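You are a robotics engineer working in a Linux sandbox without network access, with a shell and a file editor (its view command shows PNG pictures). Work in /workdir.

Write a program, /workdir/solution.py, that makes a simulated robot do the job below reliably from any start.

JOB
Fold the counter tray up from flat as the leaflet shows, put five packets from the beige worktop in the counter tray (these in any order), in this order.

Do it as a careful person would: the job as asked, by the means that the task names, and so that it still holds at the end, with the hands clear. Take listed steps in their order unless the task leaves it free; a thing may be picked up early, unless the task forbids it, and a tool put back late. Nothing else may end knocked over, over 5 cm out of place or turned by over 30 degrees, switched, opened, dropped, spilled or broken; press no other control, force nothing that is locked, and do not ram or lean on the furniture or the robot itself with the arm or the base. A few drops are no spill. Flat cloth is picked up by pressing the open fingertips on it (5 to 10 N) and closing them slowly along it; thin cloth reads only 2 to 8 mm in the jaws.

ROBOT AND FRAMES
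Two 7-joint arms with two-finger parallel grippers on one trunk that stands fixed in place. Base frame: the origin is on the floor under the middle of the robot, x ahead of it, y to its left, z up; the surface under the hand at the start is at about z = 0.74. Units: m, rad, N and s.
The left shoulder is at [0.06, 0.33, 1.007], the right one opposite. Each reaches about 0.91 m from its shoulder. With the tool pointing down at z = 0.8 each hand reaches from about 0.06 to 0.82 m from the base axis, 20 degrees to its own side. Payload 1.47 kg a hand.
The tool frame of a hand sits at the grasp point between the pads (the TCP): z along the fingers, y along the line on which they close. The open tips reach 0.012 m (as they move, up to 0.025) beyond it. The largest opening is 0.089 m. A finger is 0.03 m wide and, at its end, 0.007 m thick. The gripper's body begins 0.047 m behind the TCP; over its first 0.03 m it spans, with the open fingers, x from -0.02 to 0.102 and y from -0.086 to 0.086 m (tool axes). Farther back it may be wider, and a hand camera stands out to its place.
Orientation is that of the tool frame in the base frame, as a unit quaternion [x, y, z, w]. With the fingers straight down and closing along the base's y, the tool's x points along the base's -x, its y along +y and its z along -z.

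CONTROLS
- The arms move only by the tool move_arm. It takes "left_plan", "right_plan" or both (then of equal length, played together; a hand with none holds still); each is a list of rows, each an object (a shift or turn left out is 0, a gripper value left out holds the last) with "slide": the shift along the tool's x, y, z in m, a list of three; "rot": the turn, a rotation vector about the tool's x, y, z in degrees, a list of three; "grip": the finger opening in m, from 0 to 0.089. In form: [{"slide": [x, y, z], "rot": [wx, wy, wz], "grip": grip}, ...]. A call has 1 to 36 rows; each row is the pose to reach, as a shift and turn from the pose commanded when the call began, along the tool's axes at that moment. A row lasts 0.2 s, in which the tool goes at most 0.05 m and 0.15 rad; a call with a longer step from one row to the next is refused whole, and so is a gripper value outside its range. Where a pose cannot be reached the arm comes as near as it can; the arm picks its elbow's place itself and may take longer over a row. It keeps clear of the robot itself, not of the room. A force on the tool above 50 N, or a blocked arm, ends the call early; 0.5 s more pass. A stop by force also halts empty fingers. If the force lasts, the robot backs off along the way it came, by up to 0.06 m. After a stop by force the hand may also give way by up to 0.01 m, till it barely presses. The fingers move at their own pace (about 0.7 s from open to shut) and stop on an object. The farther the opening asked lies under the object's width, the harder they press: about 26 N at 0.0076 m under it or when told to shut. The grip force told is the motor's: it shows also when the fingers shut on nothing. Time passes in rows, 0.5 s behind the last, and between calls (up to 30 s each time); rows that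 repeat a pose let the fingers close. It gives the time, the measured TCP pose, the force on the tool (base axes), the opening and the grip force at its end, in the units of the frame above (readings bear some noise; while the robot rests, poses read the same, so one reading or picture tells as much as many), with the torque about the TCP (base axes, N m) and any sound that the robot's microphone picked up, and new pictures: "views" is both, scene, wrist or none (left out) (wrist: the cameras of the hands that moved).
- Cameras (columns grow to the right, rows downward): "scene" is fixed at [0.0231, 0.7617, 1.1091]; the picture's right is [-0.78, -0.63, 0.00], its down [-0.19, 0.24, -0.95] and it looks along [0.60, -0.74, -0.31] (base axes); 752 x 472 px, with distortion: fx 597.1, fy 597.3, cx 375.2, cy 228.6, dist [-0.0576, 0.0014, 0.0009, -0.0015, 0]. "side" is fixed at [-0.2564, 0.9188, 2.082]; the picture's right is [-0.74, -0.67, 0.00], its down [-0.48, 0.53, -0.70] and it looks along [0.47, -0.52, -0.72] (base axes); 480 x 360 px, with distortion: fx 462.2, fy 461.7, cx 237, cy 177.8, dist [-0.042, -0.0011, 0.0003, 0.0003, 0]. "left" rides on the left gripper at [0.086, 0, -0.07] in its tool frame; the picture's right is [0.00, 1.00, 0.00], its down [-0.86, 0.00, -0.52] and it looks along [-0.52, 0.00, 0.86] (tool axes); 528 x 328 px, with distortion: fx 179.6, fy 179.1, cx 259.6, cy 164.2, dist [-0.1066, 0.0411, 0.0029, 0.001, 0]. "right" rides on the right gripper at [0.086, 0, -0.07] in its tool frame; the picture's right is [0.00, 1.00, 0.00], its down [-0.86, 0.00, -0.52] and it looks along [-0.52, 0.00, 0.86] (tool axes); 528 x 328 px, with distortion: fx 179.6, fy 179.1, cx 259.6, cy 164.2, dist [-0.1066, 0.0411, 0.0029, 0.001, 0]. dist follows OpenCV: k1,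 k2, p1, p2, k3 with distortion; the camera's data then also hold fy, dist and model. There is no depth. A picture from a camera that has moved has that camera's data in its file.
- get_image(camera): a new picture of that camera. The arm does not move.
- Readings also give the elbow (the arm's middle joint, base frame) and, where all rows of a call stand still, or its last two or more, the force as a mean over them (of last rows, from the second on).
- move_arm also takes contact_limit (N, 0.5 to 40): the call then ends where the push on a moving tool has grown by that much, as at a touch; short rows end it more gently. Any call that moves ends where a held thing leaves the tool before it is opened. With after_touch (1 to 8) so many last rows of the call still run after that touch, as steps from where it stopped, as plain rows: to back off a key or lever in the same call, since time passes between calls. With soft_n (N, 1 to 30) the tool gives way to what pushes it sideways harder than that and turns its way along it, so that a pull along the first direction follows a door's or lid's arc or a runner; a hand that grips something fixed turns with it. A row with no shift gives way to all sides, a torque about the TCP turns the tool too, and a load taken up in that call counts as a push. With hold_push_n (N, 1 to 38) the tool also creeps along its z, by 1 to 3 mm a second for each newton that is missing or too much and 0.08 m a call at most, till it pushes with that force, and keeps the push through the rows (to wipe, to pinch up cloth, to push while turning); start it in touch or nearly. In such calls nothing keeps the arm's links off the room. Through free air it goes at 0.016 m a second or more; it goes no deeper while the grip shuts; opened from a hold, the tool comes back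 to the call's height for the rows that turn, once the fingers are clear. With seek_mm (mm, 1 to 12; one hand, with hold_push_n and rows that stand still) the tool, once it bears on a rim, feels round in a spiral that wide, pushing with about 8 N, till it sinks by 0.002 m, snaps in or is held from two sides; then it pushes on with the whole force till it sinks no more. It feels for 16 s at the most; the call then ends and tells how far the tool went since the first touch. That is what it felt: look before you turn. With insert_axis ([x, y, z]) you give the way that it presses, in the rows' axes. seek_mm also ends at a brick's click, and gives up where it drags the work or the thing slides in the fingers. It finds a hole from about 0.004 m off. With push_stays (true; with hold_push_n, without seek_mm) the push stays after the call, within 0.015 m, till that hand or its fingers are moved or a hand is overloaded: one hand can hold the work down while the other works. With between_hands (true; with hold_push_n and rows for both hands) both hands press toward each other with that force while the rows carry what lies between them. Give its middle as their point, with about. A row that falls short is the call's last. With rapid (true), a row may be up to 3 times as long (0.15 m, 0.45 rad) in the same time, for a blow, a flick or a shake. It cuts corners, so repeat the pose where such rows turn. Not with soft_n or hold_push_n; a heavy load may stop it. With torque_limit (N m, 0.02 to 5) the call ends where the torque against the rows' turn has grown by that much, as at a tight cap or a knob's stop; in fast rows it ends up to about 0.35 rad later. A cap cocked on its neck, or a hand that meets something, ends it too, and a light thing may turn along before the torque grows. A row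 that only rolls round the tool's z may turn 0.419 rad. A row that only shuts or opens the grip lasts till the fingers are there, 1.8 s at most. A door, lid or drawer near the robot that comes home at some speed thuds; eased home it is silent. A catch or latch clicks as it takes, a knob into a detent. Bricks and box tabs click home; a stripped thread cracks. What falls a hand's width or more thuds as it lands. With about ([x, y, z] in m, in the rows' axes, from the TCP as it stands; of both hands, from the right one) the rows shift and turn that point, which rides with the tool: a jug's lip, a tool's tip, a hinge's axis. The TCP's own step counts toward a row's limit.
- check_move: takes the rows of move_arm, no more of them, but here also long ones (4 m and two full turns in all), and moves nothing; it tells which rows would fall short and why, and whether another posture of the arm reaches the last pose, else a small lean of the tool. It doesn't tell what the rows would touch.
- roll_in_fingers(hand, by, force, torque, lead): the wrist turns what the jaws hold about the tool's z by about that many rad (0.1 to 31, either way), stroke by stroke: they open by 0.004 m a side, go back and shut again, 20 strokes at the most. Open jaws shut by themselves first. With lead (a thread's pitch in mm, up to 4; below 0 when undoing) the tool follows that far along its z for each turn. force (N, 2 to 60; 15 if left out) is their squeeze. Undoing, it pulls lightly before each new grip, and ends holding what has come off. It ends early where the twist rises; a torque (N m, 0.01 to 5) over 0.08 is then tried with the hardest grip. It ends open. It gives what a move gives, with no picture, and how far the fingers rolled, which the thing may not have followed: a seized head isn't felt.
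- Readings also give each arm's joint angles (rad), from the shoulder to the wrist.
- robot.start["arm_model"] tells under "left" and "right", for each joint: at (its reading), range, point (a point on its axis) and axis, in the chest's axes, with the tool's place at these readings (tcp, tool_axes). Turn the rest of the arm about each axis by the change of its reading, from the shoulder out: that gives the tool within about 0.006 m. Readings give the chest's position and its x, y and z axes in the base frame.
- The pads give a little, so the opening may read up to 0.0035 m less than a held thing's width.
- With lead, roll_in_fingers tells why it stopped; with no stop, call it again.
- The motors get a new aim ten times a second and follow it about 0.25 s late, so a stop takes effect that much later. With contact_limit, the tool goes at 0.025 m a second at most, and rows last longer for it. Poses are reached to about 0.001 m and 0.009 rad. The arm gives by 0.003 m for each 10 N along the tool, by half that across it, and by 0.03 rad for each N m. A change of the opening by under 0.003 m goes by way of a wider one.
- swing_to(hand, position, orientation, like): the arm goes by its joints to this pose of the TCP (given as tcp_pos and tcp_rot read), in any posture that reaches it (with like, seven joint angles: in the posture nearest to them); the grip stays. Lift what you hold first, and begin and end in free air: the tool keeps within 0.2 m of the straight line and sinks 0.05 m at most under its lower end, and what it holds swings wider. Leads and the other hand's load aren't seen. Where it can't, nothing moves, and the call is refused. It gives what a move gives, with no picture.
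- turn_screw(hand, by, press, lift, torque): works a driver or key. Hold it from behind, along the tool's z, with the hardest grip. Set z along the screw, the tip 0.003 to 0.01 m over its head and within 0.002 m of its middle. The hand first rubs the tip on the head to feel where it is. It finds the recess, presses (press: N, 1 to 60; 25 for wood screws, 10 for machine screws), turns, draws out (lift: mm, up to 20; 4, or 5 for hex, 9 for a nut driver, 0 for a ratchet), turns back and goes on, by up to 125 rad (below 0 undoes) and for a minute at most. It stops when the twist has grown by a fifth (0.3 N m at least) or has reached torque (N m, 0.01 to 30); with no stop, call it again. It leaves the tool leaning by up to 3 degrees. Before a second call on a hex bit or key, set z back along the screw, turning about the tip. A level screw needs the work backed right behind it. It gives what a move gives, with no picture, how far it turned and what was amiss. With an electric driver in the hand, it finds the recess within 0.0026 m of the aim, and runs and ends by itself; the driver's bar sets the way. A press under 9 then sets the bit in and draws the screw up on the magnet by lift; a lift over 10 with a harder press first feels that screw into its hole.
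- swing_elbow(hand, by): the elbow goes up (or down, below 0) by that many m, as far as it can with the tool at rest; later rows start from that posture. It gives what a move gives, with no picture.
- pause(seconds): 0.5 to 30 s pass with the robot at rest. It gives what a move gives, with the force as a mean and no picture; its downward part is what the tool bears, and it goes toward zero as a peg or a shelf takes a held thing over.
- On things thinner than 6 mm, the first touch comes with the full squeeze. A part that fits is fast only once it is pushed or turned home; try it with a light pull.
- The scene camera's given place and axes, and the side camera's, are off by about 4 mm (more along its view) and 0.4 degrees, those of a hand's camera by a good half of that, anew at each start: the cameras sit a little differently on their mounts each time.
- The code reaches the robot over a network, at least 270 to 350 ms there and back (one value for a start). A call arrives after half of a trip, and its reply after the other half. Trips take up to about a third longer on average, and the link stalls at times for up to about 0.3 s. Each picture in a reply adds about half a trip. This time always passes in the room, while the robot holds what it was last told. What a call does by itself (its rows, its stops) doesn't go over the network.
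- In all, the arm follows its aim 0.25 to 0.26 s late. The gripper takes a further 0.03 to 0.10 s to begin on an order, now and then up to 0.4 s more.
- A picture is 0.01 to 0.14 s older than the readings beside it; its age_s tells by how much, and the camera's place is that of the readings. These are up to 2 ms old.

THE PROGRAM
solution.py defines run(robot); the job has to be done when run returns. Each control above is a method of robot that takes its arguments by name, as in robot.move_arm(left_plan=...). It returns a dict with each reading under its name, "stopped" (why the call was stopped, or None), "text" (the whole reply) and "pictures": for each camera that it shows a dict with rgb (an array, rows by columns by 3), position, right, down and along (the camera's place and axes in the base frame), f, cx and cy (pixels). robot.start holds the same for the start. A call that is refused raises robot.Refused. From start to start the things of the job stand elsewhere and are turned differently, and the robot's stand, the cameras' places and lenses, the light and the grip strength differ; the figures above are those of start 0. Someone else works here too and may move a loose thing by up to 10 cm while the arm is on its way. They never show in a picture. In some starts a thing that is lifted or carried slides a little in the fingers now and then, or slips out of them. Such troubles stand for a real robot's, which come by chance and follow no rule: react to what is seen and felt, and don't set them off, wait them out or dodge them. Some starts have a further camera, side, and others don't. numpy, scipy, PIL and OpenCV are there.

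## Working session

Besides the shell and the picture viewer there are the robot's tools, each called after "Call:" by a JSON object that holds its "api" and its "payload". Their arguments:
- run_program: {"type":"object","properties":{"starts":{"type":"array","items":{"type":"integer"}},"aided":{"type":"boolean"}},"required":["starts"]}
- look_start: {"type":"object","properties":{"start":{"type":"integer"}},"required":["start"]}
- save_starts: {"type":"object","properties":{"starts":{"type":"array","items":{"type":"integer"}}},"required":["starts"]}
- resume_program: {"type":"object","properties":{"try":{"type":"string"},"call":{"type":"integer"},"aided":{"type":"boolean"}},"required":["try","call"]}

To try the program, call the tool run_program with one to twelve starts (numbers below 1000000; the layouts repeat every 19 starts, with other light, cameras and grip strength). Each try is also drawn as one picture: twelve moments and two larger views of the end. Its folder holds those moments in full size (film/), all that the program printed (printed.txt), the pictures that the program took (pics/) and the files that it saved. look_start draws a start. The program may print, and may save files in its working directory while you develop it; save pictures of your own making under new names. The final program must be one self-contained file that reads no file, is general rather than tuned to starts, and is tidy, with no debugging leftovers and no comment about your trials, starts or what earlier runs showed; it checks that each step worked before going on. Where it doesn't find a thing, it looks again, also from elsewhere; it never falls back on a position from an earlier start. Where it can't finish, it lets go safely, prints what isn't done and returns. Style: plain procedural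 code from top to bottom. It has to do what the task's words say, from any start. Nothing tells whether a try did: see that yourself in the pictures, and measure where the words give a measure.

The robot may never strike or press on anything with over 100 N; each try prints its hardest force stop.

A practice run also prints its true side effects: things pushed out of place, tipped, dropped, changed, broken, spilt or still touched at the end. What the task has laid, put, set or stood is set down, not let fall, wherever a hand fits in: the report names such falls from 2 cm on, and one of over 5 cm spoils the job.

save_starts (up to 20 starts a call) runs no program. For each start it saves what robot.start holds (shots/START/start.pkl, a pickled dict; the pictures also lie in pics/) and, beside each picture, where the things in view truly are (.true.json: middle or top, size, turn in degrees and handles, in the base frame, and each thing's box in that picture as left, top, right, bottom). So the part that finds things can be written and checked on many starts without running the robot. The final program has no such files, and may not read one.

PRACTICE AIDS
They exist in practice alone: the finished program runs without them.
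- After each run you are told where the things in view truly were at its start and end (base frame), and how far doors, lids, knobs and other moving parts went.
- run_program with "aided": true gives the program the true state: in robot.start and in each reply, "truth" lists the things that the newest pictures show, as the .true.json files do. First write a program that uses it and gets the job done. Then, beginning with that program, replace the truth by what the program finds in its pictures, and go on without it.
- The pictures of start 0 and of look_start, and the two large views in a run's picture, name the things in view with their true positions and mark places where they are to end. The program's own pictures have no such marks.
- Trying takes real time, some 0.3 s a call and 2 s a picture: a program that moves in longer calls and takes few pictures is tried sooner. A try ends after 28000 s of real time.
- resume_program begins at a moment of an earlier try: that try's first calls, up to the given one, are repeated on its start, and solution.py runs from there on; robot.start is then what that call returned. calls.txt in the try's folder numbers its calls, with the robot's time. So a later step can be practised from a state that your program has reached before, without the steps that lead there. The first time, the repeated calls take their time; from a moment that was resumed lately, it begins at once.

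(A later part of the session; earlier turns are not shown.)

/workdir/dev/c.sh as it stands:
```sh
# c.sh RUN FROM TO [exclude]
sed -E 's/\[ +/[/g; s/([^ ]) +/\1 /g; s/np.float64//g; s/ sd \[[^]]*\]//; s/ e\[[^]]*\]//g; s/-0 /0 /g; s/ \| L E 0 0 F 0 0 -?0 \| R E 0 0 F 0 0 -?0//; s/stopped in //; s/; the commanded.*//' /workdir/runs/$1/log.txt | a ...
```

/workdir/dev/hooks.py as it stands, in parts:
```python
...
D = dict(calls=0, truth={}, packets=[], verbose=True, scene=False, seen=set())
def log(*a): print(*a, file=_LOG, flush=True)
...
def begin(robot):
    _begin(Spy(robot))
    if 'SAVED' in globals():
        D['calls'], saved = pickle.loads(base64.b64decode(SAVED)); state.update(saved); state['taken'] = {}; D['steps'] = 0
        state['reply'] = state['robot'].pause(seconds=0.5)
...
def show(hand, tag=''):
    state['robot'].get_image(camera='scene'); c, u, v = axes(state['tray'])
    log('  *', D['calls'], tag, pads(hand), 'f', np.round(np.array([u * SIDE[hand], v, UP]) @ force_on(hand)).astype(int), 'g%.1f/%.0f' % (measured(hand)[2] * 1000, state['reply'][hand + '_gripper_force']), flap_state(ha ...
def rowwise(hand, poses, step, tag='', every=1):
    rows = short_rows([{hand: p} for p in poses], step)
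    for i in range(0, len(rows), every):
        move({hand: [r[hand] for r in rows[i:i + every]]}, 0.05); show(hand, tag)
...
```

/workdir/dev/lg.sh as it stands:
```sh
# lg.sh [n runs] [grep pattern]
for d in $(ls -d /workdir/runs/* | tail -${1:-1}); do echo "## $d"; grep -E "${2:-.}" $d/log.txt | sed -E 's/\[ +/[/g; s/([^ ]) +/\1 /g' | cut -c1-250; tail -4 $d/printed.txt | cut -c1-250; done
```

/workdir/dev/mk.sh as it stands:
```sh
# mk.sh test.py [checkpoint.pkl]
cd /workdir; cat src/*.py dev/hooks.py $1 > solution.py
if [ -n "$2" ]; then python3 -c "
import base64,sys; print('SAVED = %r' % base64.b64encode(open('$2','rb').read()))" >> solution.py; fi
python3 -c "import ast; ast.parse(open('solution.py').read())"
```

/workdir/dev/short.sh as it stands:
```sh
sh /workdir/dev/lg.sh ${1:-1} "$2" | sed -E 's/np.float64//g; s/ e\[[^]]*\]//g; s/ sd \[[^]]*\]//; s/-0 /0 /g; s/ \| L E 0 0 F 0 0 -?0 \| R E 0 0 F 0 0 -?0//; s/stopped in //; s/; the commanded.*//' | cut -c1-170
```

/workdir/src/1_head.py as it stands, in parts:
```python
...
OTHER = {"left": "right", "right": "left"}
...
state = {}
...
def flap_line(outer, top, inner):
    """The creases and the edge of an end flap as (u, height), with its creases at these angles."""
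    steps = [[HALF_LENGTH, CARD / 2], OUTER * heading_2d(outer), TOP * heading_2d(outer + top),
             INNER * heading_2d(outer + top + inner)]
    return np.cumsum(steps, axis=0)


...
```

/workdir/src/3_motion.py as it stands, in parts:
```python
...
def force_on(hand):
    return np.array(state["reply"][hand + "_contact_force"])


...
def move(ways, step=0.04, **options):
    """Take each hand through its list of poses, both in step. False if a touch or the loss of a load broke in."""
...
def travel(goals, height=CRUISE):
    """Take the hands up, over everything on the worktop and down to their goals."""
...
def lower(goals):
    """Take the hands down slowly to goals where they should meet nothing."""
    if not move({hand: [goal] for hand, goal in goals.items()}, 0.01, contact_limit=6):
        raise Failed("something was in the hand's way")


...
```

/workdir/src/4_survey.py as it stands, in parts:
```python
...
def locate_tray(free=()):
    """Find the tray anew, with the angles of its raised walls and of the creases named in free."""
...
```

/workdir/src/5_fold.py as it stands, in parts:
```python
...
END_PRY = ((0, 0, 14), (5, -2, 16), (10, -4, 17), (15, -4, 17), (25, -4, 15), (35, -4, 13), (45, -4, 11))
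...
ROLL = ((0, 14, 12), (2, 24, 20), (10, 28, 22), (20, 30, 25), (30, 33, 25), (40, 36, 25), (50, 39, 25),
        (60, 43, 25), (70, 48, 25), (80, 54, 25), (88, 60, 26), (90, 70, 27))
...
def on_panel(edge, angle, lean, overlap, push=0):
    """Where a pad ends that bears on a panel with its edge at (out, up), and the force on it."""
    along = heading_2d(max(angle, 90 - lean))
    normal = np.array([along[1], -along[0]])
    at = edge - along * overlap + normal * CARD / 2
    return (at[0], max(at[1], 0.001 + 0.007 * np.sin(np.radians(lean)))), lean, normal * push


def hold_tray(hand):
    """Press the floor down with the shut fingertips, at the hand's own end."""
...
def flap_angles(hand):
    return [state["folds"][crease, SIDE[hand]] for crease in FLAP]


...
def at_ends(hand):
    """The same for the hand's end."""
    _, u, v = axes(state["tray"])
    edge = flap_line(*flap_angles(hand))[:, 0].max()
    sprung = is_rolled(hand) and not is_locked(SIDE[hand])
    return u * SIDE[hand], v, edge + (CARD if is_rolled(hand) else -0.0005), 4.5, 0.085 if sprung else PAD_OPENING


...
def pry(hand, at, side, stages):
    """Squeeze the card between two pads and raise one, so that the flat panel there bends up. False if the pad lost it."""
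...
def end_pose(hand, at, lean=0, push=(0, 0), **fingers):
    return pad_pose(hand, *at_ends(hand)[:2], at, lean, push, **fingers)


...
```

```bash
cd /workdir; sh dev/short.sh 6 'STOP.*(limit|left the)|FAIL|REACH|NOFIT'; sh dev/c.sh 108_start47 255 400 | cut -c1-190 | head -120
```

```text
## /workdir/runs/108_start28
      STOP 64 row 1 (right hand): the held thing left the tool
The tray is folded and locked, and five packets lie in it.
## /workdir/runs/108_start47
      STOP 85 row 8 (left hand): the held thing left the tool
      STOP 87 row 2 (left hand): the held thing left the tool
      STOP 110 row 6 (left hand): the held thing left the tool
      STOP 111 row 1 (left hand): the held thing left the tool
      STOP 127 row 4 (right hand): the force on the tool passed its limit at 50 N (the readings are from after the stop); the commande
FAILED 127 row 4 (right hand): the force on the tool passed its limit at 50 N (the readings are from after the stop)
  NOFIT 163 share 0.83 W 87 0 | L E -13 0 F 0 0 0 | R E -13 0 F 0 0 0
FAILED 163 the tray was not where it had been seen [('make_room', 1186), ('slide_tray', 1167), ('flank', 809), ('g', 1388)] W 87 0 | L E -13 0 F 0 0 0 | R E -13 0 F 0 0 0
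FAILED 386 the end wall did not close between the fingers [('fold_end', 994), ('lock_end', 949)] W 86 86 | L E 90 90 F 90 95 85 | R E 90 87 F 0 3 7
  NOFIT 423 share 0.84 W 86 86 | L E 90 90 F 90 95 85 | R E 90 87 F 1 8 12
FAILED 450 the end wall did not close between the fingers [('fold_end', 994), ('lock_end', 949)] W 86 86 | L E 90 90 F 90 95 85 | R E 89 87 F 0 8 12
FAILED 484 an end flap stayed flat [('fold_end', 984)] W 86 86 | L E 90 90 F 90 94 85 | R E 89 87 F 1 8 12
FAILED 519 an end flap stayed flat [('fold_end', 984)] W 86 86 | L E 90 90 F 90 94 85 | R E 89 87 F 1 8 12
FAILED 554 an end flap stayed flat [('fold_end', 984)] W 86 86 | L E 90 90 F 90 94 85 | R E 89 87 F 1 8 12
FAILED 588 an end flap stayed flat [('fold_end', 984)] W 86 86 | L E 90 90 F 90 94 85 | R E 89 87 F 0 8 12
Stopped: an end flap stayed flat. Not done: roll the right end over and lock it; put five packets in the tray.
## /workdir/runs/108_start51
The tray is folded and locked, and five packets lie in it.
## /workdir/runs/108_start56
The tray is folded and locked, and five packets lie in it.
## /workdir/runs/108_start61
The tray is folded and locked, and five packets lie in it.
## /workdir/runs/108_start64
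The tray is folded and locked, and five packets lie in it.
  located 256 [442 139 -19] err [0.3 0.7 0.1] share 0.99 wall-1=85 wall1=87 || W 88 85 | L E -13 0 F 0 0 0 | R E -13 0 F 0 0 0
== make_room W 88 85 | L E -13 0 F 0 0 0 | R E -13 0 F 0 0 0 call 256 t=473
   259 lower:2 r f[0 0 0] g0.0/23 
   266 lower:2 l f[0 1 0] g0.0/22 | r e f[1 0 14] g0.0/22 
   267 fold_ears:18 l f[0 0 0] g0.0/22 | r e f[1 0 14] g0.0/22 
   269 fold_ears:20 l f[-1 0 0] g0.0/23 | r e f[2 1 12] g0.0/22 
   271 lower:2 l f[0 1 0] g0.0/22 | r e f[1 0 14] g0.0/22 
   272 fold_ears:18 l f[2 1 0] g0.0/23 | r e f[1 0 14] g0.0/22 
   274 fold_ears:20 l f[0 0 0] g0.0/23 | r e f[1 1 12] g0.0/22 
  located 277 [441 137 -19] err [0.4 1.3 0.1] share 0.99 ear-11=86 ear11=86 wall-1=81 wall1=83 || W 83 82 | L E 87 88 F 0 0 0 | R E -13 0 F 0 0 0
== fold_ears('left',) W 83 82 | L E 87 88 F 0 0 0 | R E -13 0 F 0 0 0 call 277 t=524
   280 lower:2 l f[0 0 1] g0.2/21 
   288 lower:2 l e f[0 2 13] g0.2/22 | r f[0 0 0] g0.0/22 
   289 fold_ears:18 l e f[0 1 14] g0.2/22 | r f[0 -1 0] g0.0/23 
   291 fold_ears:20 l e f[0 1 13] g0.2/22 | r f[1 -1 0] g0.0/23 
   293 lower:2 l e f[-1 1 14] g0.2/22 | r f[1 -1 0] g0.0/23 
   294 fold_ears:18 l e f[0 0 12] g0.2/22 | r f[1 1 0] g0.0/23 
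   296 fold_ears:20 l e f[1 2 13] g0.2/22 | r f[0 1 0] g0.0/23 
  located 299 [438 138 -19] err [0.2 1.3 0.2] share 0.98 ear-1-1=86 ear1-1=86 wall-1=80 wall1=82 || W 82 81 | L E 87 88 F 0 0 0 | R E 92 87 F 0 0 0
== fold_ears('right',) W 82 81 | L E 87 88 F 0 0 0 | R E 92 87 F 0 0 0 call 299 t=578
   303 lower:2 l f[0 0 1] g56.0/0 | r f[0 1 0] g56.5/0 
   308 pry:7 l f[4 -1 5] g57.3/2 | r f[-3 0 6] g57.1/2 
   309 play:1 l f[15 -1 6] g59.2/8 | r f[-10 0 4] g58.3/6 
   310 play:1 l f[14 -1 6] g59.2/8 | r f[-11 -1 5] g58.3/7 
   311 play:1 l f[14 -1 6] g59.2/8 | r f[-11 -2 8] g58.9/7 
   312 play:1 l f[10 0 6] g62.9/7 | r f[-10 0 9] g58.9/7 
   313 play:1 l f[4 0 2] g65.4/2 | r f[-4 0 11] g58.0/4 
   314 pry:16 l f[1 -1 -1] g80.0/0 | r f[-1 0 -1] g79.7/0 
  located 317 [438 139 -19] err [1. 1.3 0.4] share 0.97 wall-1=80 wall1=82 || W 82 81 | L E 87 88 F 0 1 12 | R E 92 87 F 0 0 0
   320 lower:2 r f[1 0 1] g0.0/23 
   326 lower:2 l f[0 1 -1] g56.1/0 | r e f[2 2 11] g0.0/22 
   327 roll_end:10 l f[1 1 1] g56.1/0 | r e f[2 1 12] g0.0/23 
   328 roll_end:12 l f[4 0 0] g56.4/2 | r e f[1 1 12] g0.0/22 
   330 roll_end:15 l f[3 0 2] g56.4/2 | r e f[0 0 12] g0.0/22 
   331 roll_end:16 l f[0 0 5] g0.1/23 | r e f[-1 1 13] g0.0/22 
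   332 roll_end:17 l f[-1 -1 3] g58.5/2 | r e f[-2 0 14] g0.0/22 
   333 lock_end:6 l f[-1 -1 3] g36.9/1 | r e f[-2 0 13] g0.0/23 
   334 lock_end:7 r f[0 1 0] g0.0/23 
   335 lock_end:9 l f[1 -1 2] g8.9/23 
   336 draw:1 l f[1 1 14] g8.9/17 
   337 lock_end:16 l f[1 -1 0] g17.1/0 
      heard click, click
   338 draw:1 l f[1 -5 26] g9.7/20 
   339 lock_end:18 l f[0 0 0] g29.6/0 
   340 lock_end:21 l f[0 -1 -1] g29.6/0 
   342 press_end:5 l f[0 0 0] g0.1/23 
   343 press_end:7 l f[0 3 8] g0.1/22 
   344 press_end:8 l f[-2 -7 26] g0.1/22 
   345 press_end:9 l f[1 -1 0] g0.1/22 
  located 348 [439 138 -19] err [1.2 0.1 0.3] share 1.00 wall-1=85 wall1=86 || W 82 86 | L E 90 90 F 90 95 84 | R E 91 86 F 0 0 0
== fold_end('left',) W 82 86 | L E 90 90 F 90 95 84 | R E 91 86 F 0 0 0 call 348 t=676
   352 lower:2 l f[0 -1 0] g56.1/0 | r f[-1 0 -1] g56.1/0 
   358 pry:7 l f[4 0 6] g56.9/2 | r f[-4 -1 7] g57.4/3 
   359 play:1 l f[11 0 10] g58.5/8 | r f[-8 -1 4] g58.0/5 
   360 play:1 l f[10 0 10] g58.5/7 | r f[-9 1 4] g61.7/5 
   361 play:1 l f[2 0 8] g56.4/2 | r f[-1 0 1] g64.5/1 
   362 pry:16 l f[0 0 1] g80.1/0 | r f[0 0 1] g79.7/0 
  located 366 [439 142 -19] err [0.3 0.7 0.4] share 0.95 wall-1=85 wall1=86 || W 82 86 | L E 90 90 F 90 95 84 | R E 91 86 F 0 6 9
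   369 lower:2 l f[0 1 0] g0.0/22 
   376 lower:2 l e f[2 2 11] g0.0/22 | r f[0 0 0] g55.7/0 
   377 roll_end:10 l e f[1 3 12] g0.0/22 | r f[1 0 0] g55.7/0 
   378 roll_end:12 l e f[1 3 12] g0.0/22 | r f[-4 0 1] g56.2/3 
   380 roll_end:15 l e f[1 0 12] g0.0/23 | r f[0 0 0] g55.8/0 
   381 roll_end:16 l e f[2 2 13] g0.0/22 | r f[0 0 0] g0.1/21 
   382 roll_end:17 l e f[2 1 13] g0.0/22 | r f[0 0 0] g57.6/0 
   383 lock_end:6 l e f[2 1 13] g0.0/22 | r f[0 0 1] g35.5/0 
   384 lock_end:7 l f[0 0 -1] g0.0/22 
   385 lock_end:9 r f[1 -1 0] g2.9/25 
   386 fold_end:18 r f[0 0 0] g88.2/0 
FAILED 386 the end wall did not close between the fingers [('fold_end', 994), ('lock_end', 949)] W 86 86 | L E 90 90 F 90 95 85 | R E 90 87 F 0 3 7
   now W 86 86 | L E 90 90 F 90 95 85 | R E 90 87 F 0 3 7
   388 let_go:14 l f[1 0 0] g0.0/23 
   389 let_go:14 r f[-1 0 -1] g88.2/0 
  located 392 [438 139 -19] err [0.6 0.6 0.3] share 0.93 ear-1-1=86 ear1-1=86 inner-1=1 outer-1=12 top-1=1 wall-1=85 wall1=86 || W 86 86 | L E 90 90 F 90 95 85 | R E 90 87 F 0 3 7
  stock 0 [472 -280 28] [398 489 0] [522 501 -17] [642 -247 36] [682 470 27]
  working place [438 139 -19] left
```

```bash
cd /workdir && sh dev/c.sh 108_start47 392 520 | cut -c1-200 | head -90; sed -n 345,390p runs/108_start47/calls.txt | cut -c1-160; ls runs/108_start47 | head -40
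```

```text
  located 392 [438 139 -19] err [0.6 0.6 0.3] share 0.93 ear-1-1=86 ear1-1=86 inner-1=1 outer-1=12 top-1=1 wall-1=85 wall1=86 || W 86 86 | L E 90 90 F 90 95 85 | R E 90 87 F 0 3 7
  stock 0 [472 -280 28] [398 489 0] [522 501 -17] [642 -247 36] [682 470 27]
  working place [438 139 -19] left
  located 407 [438 139 -19] err [0.6 0.7 0.3] share 0.92 wall-1=85 wall1=86 || W 86 86 | L E 90 90 F 90 95 85 | R E 90 87 F 0 3 7
   411 lower:2 l f[-1 0 0] g55.6/0 | r f[0 0 -1] g55.5/0 
   416 pry:7 l f[2 1 4] g56.3/2 | r f[-3 0 6] g56.2/2 
   417 play:1 l f[14 3 8] g58.3/8 | r f[-11 0 3] g57.9/6 
   418 play:1 l f[10 -1 10] g57.8/6 | r f[-5 0 2] g60.8/3 
   419 play:1 l f[3 -1 10] g57.6/3 | r f[-1 0 0] g63.9/0 
   420 pry:16 l f[0 1 0] g80.4/0 | r f[0 0 -1] g79.8/0 
  NOFIT 423 share 0.84 W 86 86 | L E 90 90 F 90 95 85 | R E 90 87 F 1 8 12
  located 426 [438 144 -19] err [0.2 0.9 -0. ] share 0.94 wall-1=85 wall1=85 || W 86 86 | L E 90 90 F 90 95 85 | R E 90 87 F 1 8 12
   429 lower:2 l f[-1 1 1] g0.0/23 
   437 lower:2 l e f[0 1 13] g0.0/21 | r f[0 0 0] g55.9/0 
   438 roll_end:10 l e f[0 2 12] g0.0/22 | r f[0 0 1] g55.9/0 
   439 roll_end:12 l e f[0 1 13] g0.0/22 | r f[-1 0 0] g55.9/0 
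   440 roll_end:12 l e f[-1 1 14] g0.0/22 | r f[0 0 0] g55.9/0 
   441 roll_end:12 l e f[0 1 13] g0.0/22 | r f[0 1 0] g55.9/0 
   442 roll_end:12 l e f[0 1 13] g0.0/22 | r f[0 1 0] g55.9/0 
   443 roll_end:12 l e f[0 1 13] g0.0/22 | r f[0 1 0] g55.9/0 
   444 roll_end:15 l e f[1 1 13] g0.0/22 | r f[-1 0 -1] g55.9/0 
   445 roll_end:16 l e f[0 1 14] g0.0/22 | r f[0 0 -1] g0.2/23 
   446 roll_end:17 l e f[0 1 13] g0.0/22 | r f[0 0 1] g57.3/0 
   447 lock_end:6 l e f[-1 0 13] g0.0/22 | r f[-1 0 0] g35.6/0 
   448 lock_end:7 l f[0 -1 0] g0.0/23 
   449 lock_end:9 r f[-1 0 0] g3.3/26 
   450 fold_end:18 r f[0 1 0] g89.0/0 
FAILED 450 the end wall did not close between the fingers [('fold_end', 994), ('lock_end', 949)] W 86 86 | L E 90 90 F 90 95 85 | R E 89 87 F 0 8 12
   now W 86 86 | L E 90 90 F 90 95 85 | R E 89 87 F 0 8 12
   452 let_go:14 l f[0 1 -1] g0.0/22 
   453 let_go:14 r f[-1 0 -1] g89.0/0 
  located 456 [436 139 -19] err [1.3 1.2 0.3] share 0.99 ear-1-1=86 ear1-1=86 inner-1=-1 outer-1=8 top-1=-1 wall-1=85 wall1=86 || W 86 86 | L E 90 90 F 90 95 85 | R E 89 87 F 0 8 12
  stock 0 [472 -280 29] [397 489 2] [521 500 -17] [642 -247 36] [682 471 27]
  working place [436 139 -19] left
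  located 471 [436 139 -19] err [1.1 1.1 0.3] share 0.98 wall-1=84 wall1=86 || W 86 86 | L E 90 90 F 90 95 85 | R E 89 87 F 0 8 12
   475 lower:2 l f[0 0 0] g55.3/0 | r f[-1 -1 0] g55.9/0 
   480 pry:7 l f[2 1 4] g56.2/2 | r f[-1 0 3] g56.4/1 
   481 play:1 l f[9 0 10] g57.9/6 | r f[-6 0 2] g57.6/4 
   482 play:1 l f[6 0 11] g57.0/4 | r f[-2 0 0] g60.7/1 
   483 play:1 l f[1 1 7] g56.5/1 | r f[0 0 0] g64.1/0 
   484 pry:16 l f[0 -1 0] g79.9/0 | r f[0 -1 0] g79.6/0 
FAILED 484 an end flap stayed flat [('fold_end', 984)] W 86 86 | L E 90 90 F 90 94 85 | R E 89 87 F 1 8 12
   now W 86 86 | L E 90 90 F 90 94 85 | R E 89 87 F 1 8 12
   486 let_go:14 l f[0 0 0] g79.9/0 
   487 let_go:14 r f[0 -1 0] g79.6/0 
  located 490 [436 139 -19] err [1. 1.2 0.3] share 0.99 ear-1-1=86 ear1-1=86 inner-1=-1 outer-1=9 top-1=-1 wall-1=85 wall1=86 || W 86 86 | L E 90 90 F 90 94 85 | R E 89 87 F 1 8 12
  stock 0 [472 -280 28] [399 489 -1] [521 500 -16] [648 -243 37] [682 470 27]
  working place [436 139 -19] left
  located 505 [436 139 -19] err [1. 1. 0.3] share 0.99 wall-1=84 wall1=86 || W 86 86 | L E 90 90 F 90 94 85 | R E 89 87 F 1 8 12
   509 lower:2 l f[0 0 0] g56.1/0 | r f[-1 1 0] g55.6/0 
   514 pry:7 l f[3 0 6] g56.9/3 | r f[-2 0 4] g56.2/2 
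   515 play:1 l f[12 2 6] g58.3/7 | r f[-8 0 2] g57.3/5 
   516 play:1 l f[11 0 11] g58.9/7 | r f[-8 0 2] g57.3/4 
   517 play:1 l f[6 -1 15] g57.8/5 | r f[-3 0 0] g60.4/1 
   518 play:1 l f[2 1 10] g57.1/2 | r f[-1 0 0] g63.7/0 
   519 pry:16 l f[0 0 0] g79.5/0 | r f[0 0 0] g79.6/0 
FAILED 519 an end flap stayed flat [('fold_end', 984)] W 86 86 | L E 90 90 F 90 94 85 | R E 89 87 F 1 8 12
   now W 86 86 | L E 90 90 F 90 94 85 | R E 89 87 F 1 8 12
345 672.4 s move_arm
346 676.0 s move_arm
347 676.3 s get_image
348 676.7 s get_image
349 681.4 s move_arm
350 681.7 s get_image
351 682.2 s get_image
352 686.6 s move_arm
353 687.7 s move_arm
354 688.7 s move_arm
355 689.7 s move_arm
356 690.7 s move_arm
357 691.7 s move_arm
358 693.3 s move_arm
359 694.7 s move_arm
360 697.3 s move_arm
361 699.0 s move_arm
362 700.4 s move_arm
363 704.0 s move_arm
364 705.0 s move_arm
365 705.3 s get_image
366 705.8 s get_image
367 708.5 s move_arm
368 708.7 s get_image
369 712.4 s move_arm
370 714.0 s move_arm
371 715.0 s move_arm
372 716.0 s move_arm
373 717.0 s move_arm
374 717.3 s get_image
375 721.1 s move_arm
376 724.2 s move_arm
377 725.2 s move_arm
378 726.8 s move_arm
379 734.8 s move_arm
380 735.8 s move_arm
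381 738.6 s move_arm
382 741.6 s move_arm
383 745.8 s move_arm
384 747.2 s move_arm
385 750.0 s move_arm
386 751.7 s move_arm
387 752.0 s get_image
388 753.2 s move_arm
389 755.0 s move_arm
390 758.6 s move_arm
calls.txt
cp_13.pkl
cp_253.pkl
cp_256.pkl
cp_277.pkl
cp_299.pkl
cp_348.pkl
cp_35.pkl
film
film.png
fit_163.pkl
fit_423.pkl
log.txt
pics
printed.txt
solution.py
```

View /workdir/runs/108_start47/film.png

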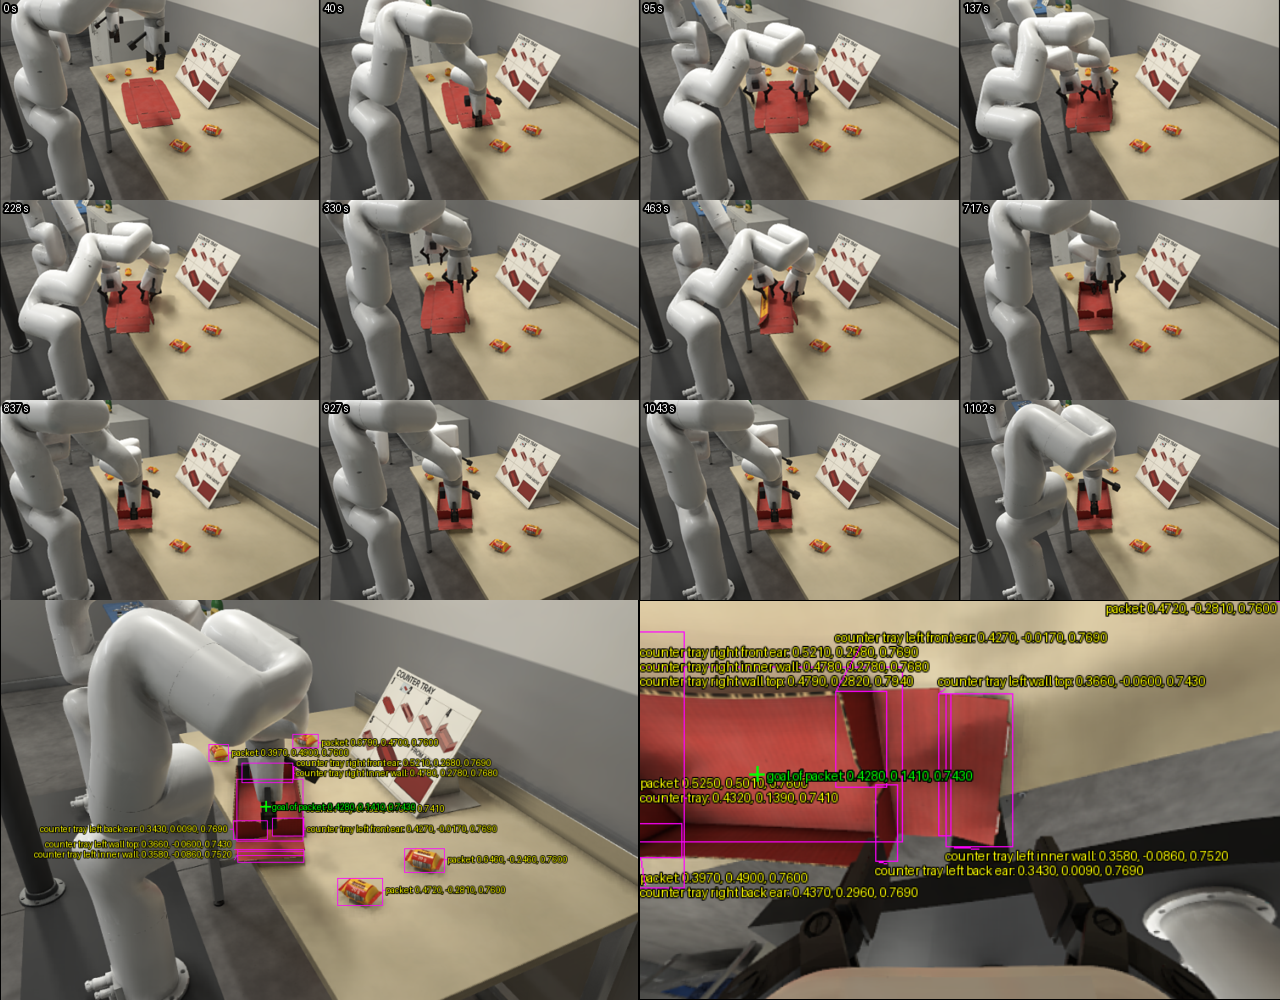

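```bash
cd /workdir && cat > dev/t.py <<'EOF'
def run(robot):
    begin(robot)
    hand = 'right'; end = -1
    pry(hand, at_ends, 0, END_PRY)
    state["folds"]["inner", end] = 12.0
    locate_tray()
    hold_tray(OTHER[hand])
    D['verbose'] = False
    def on_flap(outer, inner, lean, **fingers):
        outer, inner = max(outer, flap_angles(hand)[0]), max(inner, sum(flap_angles(hand)[1:]))
        edge = flap_line(outer, inner / 2, inner / 2)[3] - (farther * (1 - outer / 90), 0)
        return end_pose(hand, *on_panel(edge, outer + inner, lean, np.interp(outer, (2, 20), (0.017, 0.012)), 5), **fingers)
    outside, height = at_ends(hand)[2] + 0.009, max(flap_line(*flap_angles(hand))[3, 1] - 0.017, 0.002)
    travel({hand: end_pose(hand, (outside, height + 0.06), 8)})
    lower({hand: end_pose(hand, (outside, height + 0.004), 8)})
    move({hand: [end_pose(hand, (outside, height), 8)]}, 0.004)
    show(hand, 'down')
    for farther in np.linspace(0, 0.006, 5):
        move({hand: [on_flap(*ROLL[0])]}, 0.004)
        show(hand, 'touch')
        if force_on(hand) @ at_ends(hand)[0] > 3:
            break
    rowwise(hand, [on_flap(*stage) for stage in ROLL[1:6]], 0.006, 'roll')
EOF
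sh dev/mk.sh dev/t.py runs/108_start47/cp_348.pkl
```

```text
(no output)
```

Call:
{"api": "resume_program", "payload": {"try": "108_start47", "call": 348, "aided": true}}

```text
start 47: the program ran to its end; ended at 762 s after 77 calls; force stops 1, the hardest at 50 N; side effects: counter tray is still touched; picture: runs/109_start47/film.png
truly, at the start (base frame, m): counter tray middle [0.517, 0.157, 0.741], turned 77.0 degrees; packet middle [0.472, -0.281, 0.76], turned -61.0 degrees; counter tray inside top [0.513, 0.158, 0.743], turned 77.0 degrees; packet middle [0.525, 0.501, 0.76], turned -109.0 degrees; packet middle [0.646, -0.246, 0.76], turned -52.0 degrees; packet middle [0.398, 0.465, 0.76], turned -90.0 degrees; packet middle [0.679, 0.47, 0.76], turned -63.0 degrees; counter tray right back ear middle [0.458, 0.359, 0.741], turned to 0.0 degrees (shut 90.0, open 0.0); counter tray right inner wall middle [0.569, 0.39, 0.741], turned to 0.0 degrees (shut 90.0, open 0.0); counter tray left inner wall middle [0.464, -0.077, 0.741], turned to 0.0 degrees (shut 90.0, open 0.0); counter tray left wall top middle [0.471, -0.048, 0.741], turned to 0.0 degrees (shut 90.0, open 0.0); counter tray right wall top middle [0.563, 0.362, 0.741], turned to 0.0 degrees (shut 90.0, open 0.0); counter tray left outer wall middle [0.477, -0.019, 0.741], turned to 0.0 degrees (shut 90.0, open 0.0); counter tray right outer wall middle [0.556, 0.332, 0.741], turned to 0.0 degrees (shut 90.0, open 0.0); counter tray left back ear middle [0.377, -0.001, 0.741], turned to 0.0 degrees (shut 90.0, open 0.0); counter tray left front ear middle [0.576, -0.045, 0.741], turned to 0.0 degrees (shut 90.0, open 0.0)
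truly, at the end (base frame, m): counter tray middle [0.436, 0.136, 0.741], turned 72.0 degrees; packet middle [0.397, 0.49, 0.76], turned -89.0 degrees; counter tray inside top [0.432, 0.137, 0.743], turned 72.0 degrees; packet middle [0.525, 0.501, 0.76], turned -109.0 degrees; packet middle [0.646, -0.246, 0.76], turned -52.0 degrees; packet middle [0.679, 0.47, 0.76], turned -63.0 degrees; packet middle [0.472, -0.281, 0.76], turned -61.0 degrees; counter tray right inner wall middle [0.481, 0.275, 0.768], turned to 84.6 degrees (shut 90.0, open 0.0); counter tray right outer wall middle [0.484, 0.281, 0.768], turned to 89.5 degrees (shut 90.0, open 0.0); counter tray right wall top middle [0.483, 0.278, 0.794], turned to 94.6 degrees (shut 90.0, open 0.0); counter tray right front ear middle [0.524, 0.264, 0.769], turned to 89.6 degrees (shut 90.0, open 0.0); counter tray right back ear middle [0.441, 0.292, 0.769], turned to 89.6 degrees (shut 90.0, open 0.0); counter tray left front ear middle [0.431, -0.02, 0.769], turned to 90.7 degrees (shut 90.0, open 0.0); counter tray left back ear middle [0.346, 0.005, 0.769], turned to 86.3 degrees (shut 90.0, open 0.0); counter tray left outer wall middle [0.379, -0.035, 0.742], turned to 0.0 degrees (shut 90.0, open 0.0); counter tray left wall top middle [0.37, -0.064, 0.742], turned to -0.0 degrees (shut 90.0, open 0.0)
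truly, parts that move: counter tray right back ear turns from 90 (shut) to 0 (open) degrees: 0 at the start, -12.9 to 151.2 on the way, 89.6 at the end; counter tray right inner wall turns from 90 (shut) to 0 (open) degrees: 0 at the start, 0 to 109.1 on the way, 84.6 at the end; counter tray left inner wall turns from 90 (shut) to 0 (open) degrees: 0 at the start, 0 to 0 on the way, -0 at the end; counter tray left wall top turns from 90 (shut) to 0 (open) degrees: 0 at the start, 0 to 0.1 on the way, -0 at the end; counter tray right wall top turns from 90 (shut) to 0 (open) degrees: 0 at the start, 0 to 97.8 on the way, 94.6 at the end; counter tray left outer wall turns from 90 (shut) to 0 (open) degrees: 0 at the start, 0 to 0.3 on the way, 0 at the end; counter tray right outer wall turns from 90 (shut) to 0 (open) degrees: 0 at the start, -0.1 to 93 on the way, 89.5 at the end; counter tray left back ear turns from 90 (shut) to 0 (open) degrees: 0 at the start, -12.9 to 148.7 on the way, 86.3 at the end
```

```bash
cd /workdir; sh dev/lg.sh 1 . | cut -c1-200
```

```text
## /workdir/runs/109_start47
  confirmed err [-0.8 1.1 1.2] share 0.98 sd [0.2 0.3 0.1]
   353 lower:2 l e[0.5 -1.5 -0.6] f[0 0 -1] g56.2/0 | r e[-1. -1.5 0.8] f[0 0 0] g55.8/0 
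  felt {'r': np.float64(0.6), 'l': np.float64(-0.8)}
   358 pry:7 l e[2.5 0.6 1.8] f[3 1 5] g56.8/2 | r e[-0.5 -0.9 1.6] f[-1 1 2] g56.4/0 
   359 play:1 l e[5.1 2.5 5.1] f[6 0 9] g57.7/4 | r e[-0.6 -0.5 0.3] f[1 -1 1] g55.9/0 
   360 play:1 l e[2.7 2.1 4.8] f[2 1 10] g57.1/3 | r e[-0.3 -0.2 0.8] f[1 -1 0] g60.1/0 
   361 play:1 l e[0.9 1.6 2.1] f[0 0 6] g56.8/2 | r e[-0.1 -0. -0.1] f[1 0 1] g63.8/0 
   362 pry:16 l e[0.8 -0.5 -0.9] f[0 0 0] g79.6/0 | r e[-2.1 -0.3 1.7] f[0 1 1] g80.6/0 
  NOFIT 365 share 0.84 sd [0.5 0.5 0.1] W ? ? | L E 90 90 F 90 95 84 | R E 91 86 F 0 -0 -0
  located 368 [438 137 -19] err [0.4 0.8 -0.6] share 0.86 sd [0.8 0.5 0.2] wall-1=85 wall1=86 || W ? ? | L E 90 90 F 90 95 84 | R E 91 86 F 0 -0 -0
  confirmed err [-1.3 -4.1 -0.6] share 0.95 sd [0.5 0.5 0.3]
   371 lower:2 l e[0.8 -0.3 -0.8] f[0 0 0] g0.0/23 
   372 hold_tray:8 l e[1.5 1.5 1.5] f[1 0 7] g0.0/22 
   373 hold_tray:11 l e[1.4 2.3 2.8] f[1 1 8] g0.0/22 
   374 hold_tray:11 l e[1.6 3.5 3.8] f[2 2 9] g0.0/22 
   375 hold_tray:11 l e[1.7 4.5 4.7] f[1 4 10] g0.0/22 
   376 hold_tray:11 l e[1.8 5.3 5.4] f[1 4 13] g0.0/22 
  confirmed err [-1.3 -4.2 -0.5] share 0.93 sd [0.5 0.5 0.3]
  * 381 down in(217,18) out(272,10) lean 8 f [0 -1 -1] g56.4/0 F 0 -0 -0 edge(263,2) E 91 86 tilt 0 z -0.5 tray [-0.3 -4.2 -0.5]
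  * 383 touch in(205,28) out(260,15) lean 13 f [0 -1 0] g56.4/0 F 0 -0 -0 edge(263,2) E 91 86 tilt 0 z -0.5 tray [-0.3 -4.2 -0.5]
  * 385 touch in(203,27) out(258,15) lean 13 f [-1 0 1] g56.4/0 F 0 -0 -0 edge(263,2) E 91 86 tilt 0 z -0.5 tray [-0.3 -4.2 -0.5]
  * 387 touch in(202,28) out(257,15) lean 13 f [0 -1 0] g56.4/0 F 0 -0 -0 edge(263,2) E 91 86 tilt 0 z -0.5 tray [-0.3 -4.2 -0.5]
  * 389 touch in(201,28) out(256,15) lean 13 f [0 0 1] g56.4/0 F 0 -0 -0 edge(263,2) E 91 86 tilt 0 z -0.5 tray [-0.3 -4.2 -0.5]
  * 391 touch in(199,27) out(254,14) lean 13 f [0 1 0] g56.4/0 F 0 -0 -0 edge(263,2) E 91 86 tilt 0 z -0.5 tray [-0.3 -4.2 -0.5]
  * 393 roll in(198,32) out(252,18) lean 15 f [0 0 0] g56.4/0 F 0 -0 -0 edge(263,2) E 91 86 tilt 0 z -0.5 tray [-0.3 -4.2 -0.5]
  * 395 roll in(196,38) out(250,21) lean 18 f [0 0 0] g56.4/0 F 0 -0 -0 edge(263,2) E 91 86 tilt 0 z -0.5 tray [-0.3 -4.2 -0.5]
  * 397 roll in(195,44) out(248,24) lean 21 f [0 0 0] g56.4/0 F 0 -0 -0 edge(263,2) E 91 86 tilt 0 z -0.5 tray [-0.3 -4.2 -0.5]
  * 399 roll in(193,48) out(246,28) lean 21 f [-1 0 1] g56.4/0 F 0 -0 -0 edge(263,2) E 91 86 tilt 0 z -0.5 tray [-0.3 -4.2 -0.5]
  * 401 roll in(192,55) out(244,33) lean 23 f [0 1 0] g56.4/0 F 0 -0 -0 edge(263,2) E 91 86 tilt 0 z -0.5 tray [-0.3 -4.2 -0.5]
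  * 403 roll in(190,59) out(241,37) lean 23 f [0 -1 0] g56.4/0 F 0 -0 -0 edge(263,2) E 91 86 tilt 0 z -0.5 tray [-0.3 -4.2 -0.5]
  * 405 roll in(188,66) out(240,43) lean 24 f [-1 0 0] g56.4/0 F 0 -0 -0 edge(263,2) E 91 86 tilt 0 z -0.5 tray [-0.3 -4.2 -0.5]
  * 407 roll in(186,72) out(238,48) lean 25 f [0 0 0] g56.4/0 F 0 -0 -0 edge(263,2) E 91 86 tilt 0 z -0.5 tray [-0.3 -4.2 -0.5]
  * 409 roll in(185,78) out(236,54) lean 26 f [0 1 0] g56.4/0 F 0 -0 -0 edge(263,2) E 91 86 tilt 0 z -0.5 tray [-0.3 -4.2 -0.5]
  * 411 roll in(181,81) out(232,57) lean 26 f [0 0 0] g56.4/0 F 0 -0 -0 edge(263,2) E 91 86 tilt 0 z -0.5 tray [-0.3 -4.2 -0.5]
  * 413 roll in(178,85) out(229,60) lean 26 f [0 0 -1] g56.4/0 F 0 -0 -0 edge(263,2) E 91 86 tilt 0 z -0.5 tray [-0.3 -4.2 -0.5]
  * 415 roll in(174,89) out(225,64) lean 26 f [0 1 0] g56.4/0 F 0 -0 -0 edge(263,2) E 91 86 tilt 0 z -0.5 tray [-0.3 -4.2 -0.5]
  * 417 roll in(171,93) out(221,68) lean 26 f [0 1 0] g56.4/0 F 0 -0 -0 edge(263,2) E 91 86 tilt 0 z -0.5 tray [-0.3 -4.2 -0.5]
  * 419 roll in(168,96) out(219,71) lean 26 f [0 0 1] g56.4/0 F 0 -0 -0 edge(263,2) E 91 86 tilt 0 z -0.5 tray [-0.3 -4.2 -0.5]
  * 421 roll in(164,99) out(215,75) lean 26 f [1 0 0] g56.4/0 F 0 -0 -0 edge(263,2) E 91 86 tilt 0 z -0.5 tray [-0.3 -4.2 -0.5]
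  * 423 roll in(161,102) out(211,78) lean 26 f [0 0 0] g56.4/0 F 0 -0 -0 edge(263,2) E 91 86 tilt 0 z -0.5 tray [-0.3 -4.2 -0.5]
  * 425 roll in(157,105) out(208,80) lean 26 f [1 0 0] g56.4/0 F 0 -0 -0 edge(263,2) E 91 86 tilt 0 z -0.5 tray [-0.3 -4.2 -0.5]
```

```bash
cd /workdir && python3 - <<'EOF'
import pickle, numpy as np
for c in (256,348):
    n, s = pickle.load(open('runs/108_start47/cp_%d.pkl'%c,'rb'))
    print({k: round(float(v)) for k, v in s['folds'].items()}, s['tray'])
EOF
sh dev/c.sh 108_start47 100 256 | cut -c1-220; ls runs/109_start47/pics | head -20
```

```text
{('wall', 1): 87, ('wall', -1): 85, ('ear', 1, 1): -14, ('ear', 1, -1): -13, ('ear', -1, 1): -1, ('ear', -1, -1): -2, ('outer', 1): 2, ('outer', -1): 8, ('top', 1): -1, ('top', -1): 1, ('inner', 1): -3, ('inner', -1): 0} [ 0.44232752  0.13874239 -0.3306271 ]
{('wall', 1): 86, ('wall', -1): 85, ('ear', 1, 1): 90, ('ear', 1, -1): 86, ('ear', -1, 1): 90, ('ear', -1, -1): 86, ('outer', 1): 90, ('outer', -1): 8, ('top', 1): 90, ('top', -1): 1, ('inner', 1): 90, ('inner', -1): 0} [ 0.43923336  0.13805029 -0.32637266]
   104 sweep:7 l f[0 -1 2] g56.0/0 | r f[0 0 0] g55.5/0 
   105 sweep:7 l f[-1 -13 5] g57.8/11 | r f[-2 9 11] g31.7/4 
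   106 sweep:7 l f[-1 -14 7] g57.6/9 | r f[0 11 9] g32.0/6 
   107 sweep:7 l f[1 -13 6] g58.2/9 | r f[1 12 12] g32.0/5 
   108 sweep:7 l f[2 -13 5] g58.2/9 | r f[3 13 13] g32.0/5 
      STOP 110 row 6 (left hand): the held thing left the tool
      STOP 111 row 1 (left hand): the held thing left the tool
   112 sweep:7 l f[0 0 1] g55.8/0 | r f[0 0 0] g46.1/0 
   113 bend_wall:21 l f[1 0 -1] g79.7/0 | r f[0 0 0] g46.1/0 
  located 116 [431 150 -19] err [0.9 1.1 -0.3] share 0.98 ear1-1=-13 ear11=-14 wall-1=0 wall1=87 || W 88 0 | L E -13 0 F 0 0 0 | R E -13 0 F 0 0 0
   120 lower:2 l f[0 0 1] g55.7/0 | r f[-1 1 1] g29.7/0 
   125 pry:7 l f[1 -1 2] g55.8/0 | r f[0 4 8] g29.9/1 
   126 play:1 l f[-1 -13 3] g57.7/7 | r f[2 21 16] g32.5/9 
      STOP 127 row 4 (right hand): the force on the tool passed its limit at 50 N (the readings are from after the stop); the commande
   127 play:1 l f[2 1 -1] g60.3/0 | r f[1 2 0] g44.4/0 
FAILED 127 row 4 (right hand): the force on the tool passed its limit at 50 N (the readings are from after the stop)
   now W 87 0 | L E -13 0 F 0 0 0 | R E -13 0 F 0 0 0
   129 let_go:14 l f[0 0 0] g60.3/0 
   130 let_go:14 r f[1 -1 0] g30.7/0 
  located 133 [408 157 -18] err [1.2 0.5 -0. ] share 0.96 ear-1-1=-5 ear-11=-7 ear1-1=-11 ear11=-14 inner-1=5 inner1=-3 outer-1=8 outer1=3 top-1=6 top1=-1 wall-1=5 wall1=87 || W 87 0 | L E -13 0 F 0 0
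  stock 0 [472 -280 28] [396 464 2] [522 500 -17] [648 -243 37] [682 471 27]
  working place [465 130 -19] right
   150 lower:2 l f[0 1 0] g62.5/0 
   151 pick:5 l f[0 1 0] g37.7/26 
      STOP 154 row 16 (left hand): the force on the tool changed by as much as was asked
   154 set_down:5 l f[0 0 0] g37.7/25 
   155 set_down:11 l f[-1 0 0] g47.1/0 
   156 set_down:13 l f[0 0 0] g47.1/0 
  parked [396 494 1]
  located 160 [408 158 -18] err [0.8 1.1 -0.1] share 0.85 wall-1=4 wall1=87 || W 87 0 | L E -13 0 F 0 0 0 | R E -13 0 F 0 0 0
  NOFIT 163 share 0.83 W 87 0 | L E -13 0 F 0 0 0 | R E -13 0 F 0 0 0
FAILED 163 the tray was not where it had been seen [('make_room', 1186), ('slide_tray', 1167), ('flank', 809), ('g', 1388)] W 87 0 | L E -13 0 F 0 0 0 | R E -13 0 F 0 0 0
   now W 87 0 | L E -13 0 F 0 0 0 | R E -13 0 F 0 0 0
   165 let_go:14 l f[0 0 0] g55.9/0 
   166 let_go:14 r f[0 0 0] g56.0/0 
  located 169 [407 158 -18] err [0.4 1.1 -0.1] share 0.96 ear-1-1=-5 ear-11=-2 ear1-1=-13 ear11=-14 inner-1=0 inner1=-3 outer-1=8 outer1=2 top-1=1 top1=-1 wall-1=3 wall1=87 || W 87 0 | L E -13 0 F 0 0
  stock 0 [471 -280 28] [399 489 0] [521 500 -17] [642 -247 36] [682 470 28]
  working place [465 130 -19] right
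  located 184 [408 158 -18] err [0.6 0.9 -0.1] share 0.96 wall-1=3 wall1=87 || W 87 0 | L E -13 0 F 0 0 0 | R E -13 0 F 0 0 0
   188 lower:2 l f[0 0 0] g55.9/0 | r f[0 0 0] g56.0/0 
   193 slide_tray:6 l f[7 -1 3] g57.7/4 | r f[-7 0 4] g57.2/5 
   194 slide_tray:8 l f[8 0 3] g57.7/5 | r f[-8 -1 0] g57.2/4 
   195 slide_tray:8 l f[8 -1 1] g57.7/4 | r f[-8 0 0] g57.2/4 
   196 slide_tray:8 l f[6 -2 3] g57.7/5 | r f[-7 -2 2] g57.2/4 
   197 slide_tray:9 l f[0 0 0] g55.9/0 | r f[0 0 0] g55.9/0 
  located 200 [467 132 -18] err [0.4 0.8 -0.3] share 0.97 wall-1=3 wall1=87 || W 87 0 | L E -13 0 F 0 0 0 | R E -13 0 F 0 0 0
  working place [467 132 -18] right
  located 203 [467 132 -18] err [0.5 0.9 -0.2] share 0.98 wall-1=3 wall1=87 || W 87 0 | L E -13 0 F 0 0 0 | R E -13 0 F 0 0 0
   207 lower:2 l f[1 -1 0] g55.9/0 | r f[-1 0 0] g29.9/0 
   212 pry:7 l f[-1 -3 4] g56.8/2 | r f[-1 2 5] g30.3/0 
   213 play:1 l f[0 -15 1] g58.9/8 | r f[2 21 12] g33.4/9 
   214 play:1 l f[2 -13 6] g63.2/8 | r f[-3 18 14] g32.8/7 
   215 play:1 l f[-1 -3 1] g64.1/1 | r f[3 3 5] g31.3/1 
   216 pry:16 l f[0 0 1] g79.5/0 | r f[0 0 0] g53.6/0 
  located 219 [453 138 -19] err [1.6 1.2 0.2] share 0.96 wall-1=19 wall1=87 || W 88 19 | L E -13 0 F 0 0 0 | R E -13 0 F 0 0 0
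   223 lower:2 l f[-1 0 1] g56.3/0 | r f[1 0 1] g29.9/0 
   229 pry:7 l f[0 -2 3] g56.6/1 | r f[-1 4 8] g30.5/1 
   230 play:1 l f[-3 -17 5] g59.7/9 | r f[-1 19 14] g32.9/9 
   231 play:1 l f[1 -4 2] g60.9/2 | r f[-2 11 16] g31.5/4 
   232 play:1 l f[-1 0 0] g63.4/1 | r f[0 0 6] g30.6/0 
   233 pry:16 l f[0 1 -1] g79.7/0 | r f[0 0 0] g54.4/0 
  located 236 [442 140 -19] err [0.6 1.2 0.2] share 0.98 wall-1=39 wall1=87 || W 88 40 | L E -13 0 F 0 0 0 | R E -13 0 F 0 0 0
   240 lower:2 l f[0 0 0] g56.4/0 | r f[0 1 0] g29.9/0 
   246 sweep:7 l f[-1 0 0] g56.3/0 | r f[0 3 6] g30.6/1 
   247 sweep:7 l f[1 -12 14] g32.2/5 | r f[-1 7 10] g31.1/3 
   249 sweep:7 l f[0 -1 0] g46.8/0 | r f[-1 2 8] g30.5/0 
   250 bend_wall:21 l f[-1 -1 0] g46.8/0 | r f[1 0 0] g53.6/0 
  located 253 [442 139 -19] err [0.4 1. 0.1] share 0.97 ear-1-1=-2 ear-11=-1 wall-1=85 wall1=87 || W 88 85 | L E -13 0 F 0 0 0 | R E -13 0 F 0 0 0
== fold_walls W 88 85 | L E -13 0 F 0 0 0 | R E -13 0 F 0 0 0 call 253 t=470
  working place [442 139 -19] left
  located 256 [442 139 -19] err [0.3 0.7 0.1] share 0.99 wall-1=85 wall1=87 || W 88 85 | L E -13 0 F 0 0 0 | R E -13 0 F 0 0 0
== make_room W 88 85 | L E -13 0 F 0 0 0 | R E -13 0 F 0 0 0 call 256 t=473
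393_right.json
393_right.png
397_left.json
397_left.png
398_right.json
398_right.png
410_left.json
410_left.png
411_right.json
411_right.png
413_left.json
413_left.png
414_right.json
414_right.png
416_right.json
416_right.png
424_right.json
424_right.png
428_scene.json
428_scene.png
```

```bash
cd /workdir && python3 - <<'EOF'
import re, glob, numpy as np
for tag in ('15','16','17'):
    out=[]
    for f in sorted(glob.glob('runs/108_*/log.txt')):
        for l in open(f):
            if 'roll_end:'+tag in l:
                for part in l.split('|'):
                    m=re.search(r'e\[[^]]*\] f\[([^]]*)\]', part)
                    if m: out.append(np.array(m.group(1).split(),float))
    print(tag, [tuple(int(x) for x in o) for o in out])
EOF
grep -h 'roll_end:1[0-9]' runs/09[037]_*/log.txt | sed -E 's/e\[[^]]*\]//g' | awk '{print $2}' | sort | uniq -c
```

```text
15 [(3, 1, 2), (-2, 1, 2), (3, 0, 2), (0, 0, 0), (-1, 0, -1), (4, 1, 2), (-3, 0, 3), (3, 2, 3), (-2, 1, 2), (2, 2, 2), (-3, -1, 3), (3, 0, 4), (-3, -1, 3)]
16 [(0, -2, 3), (0, 0, 3), (0, 0, 5), (0, 0, 0), (0, 0, -1), (-1, -1, 3), (1, 0, 3), (0, -1, 3), (1, 0, 4), (0, 1, 2), (0, 0, 3), (-1, 0, 4), (1, -1, 3)]
17 [(0, 1, 2), (0, 0, 2), (-1, -1, 3), (0, 0, 0), (0, 0, 1), (-1, 1, 3), (1, -1, 2), (0, 0, 2), (1, 0, 3), (-1, -1, 4), (1, 0, 3), (0, 0, 3), (0, 0, 2)]
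     38 roll_end:10
     30 roll_end:11
     38 roll_end:12
     30 roll_end:13
      8 roll_end:15
      8 roll_end:16
      8 roll_end:17
      8 roll_end:18
```

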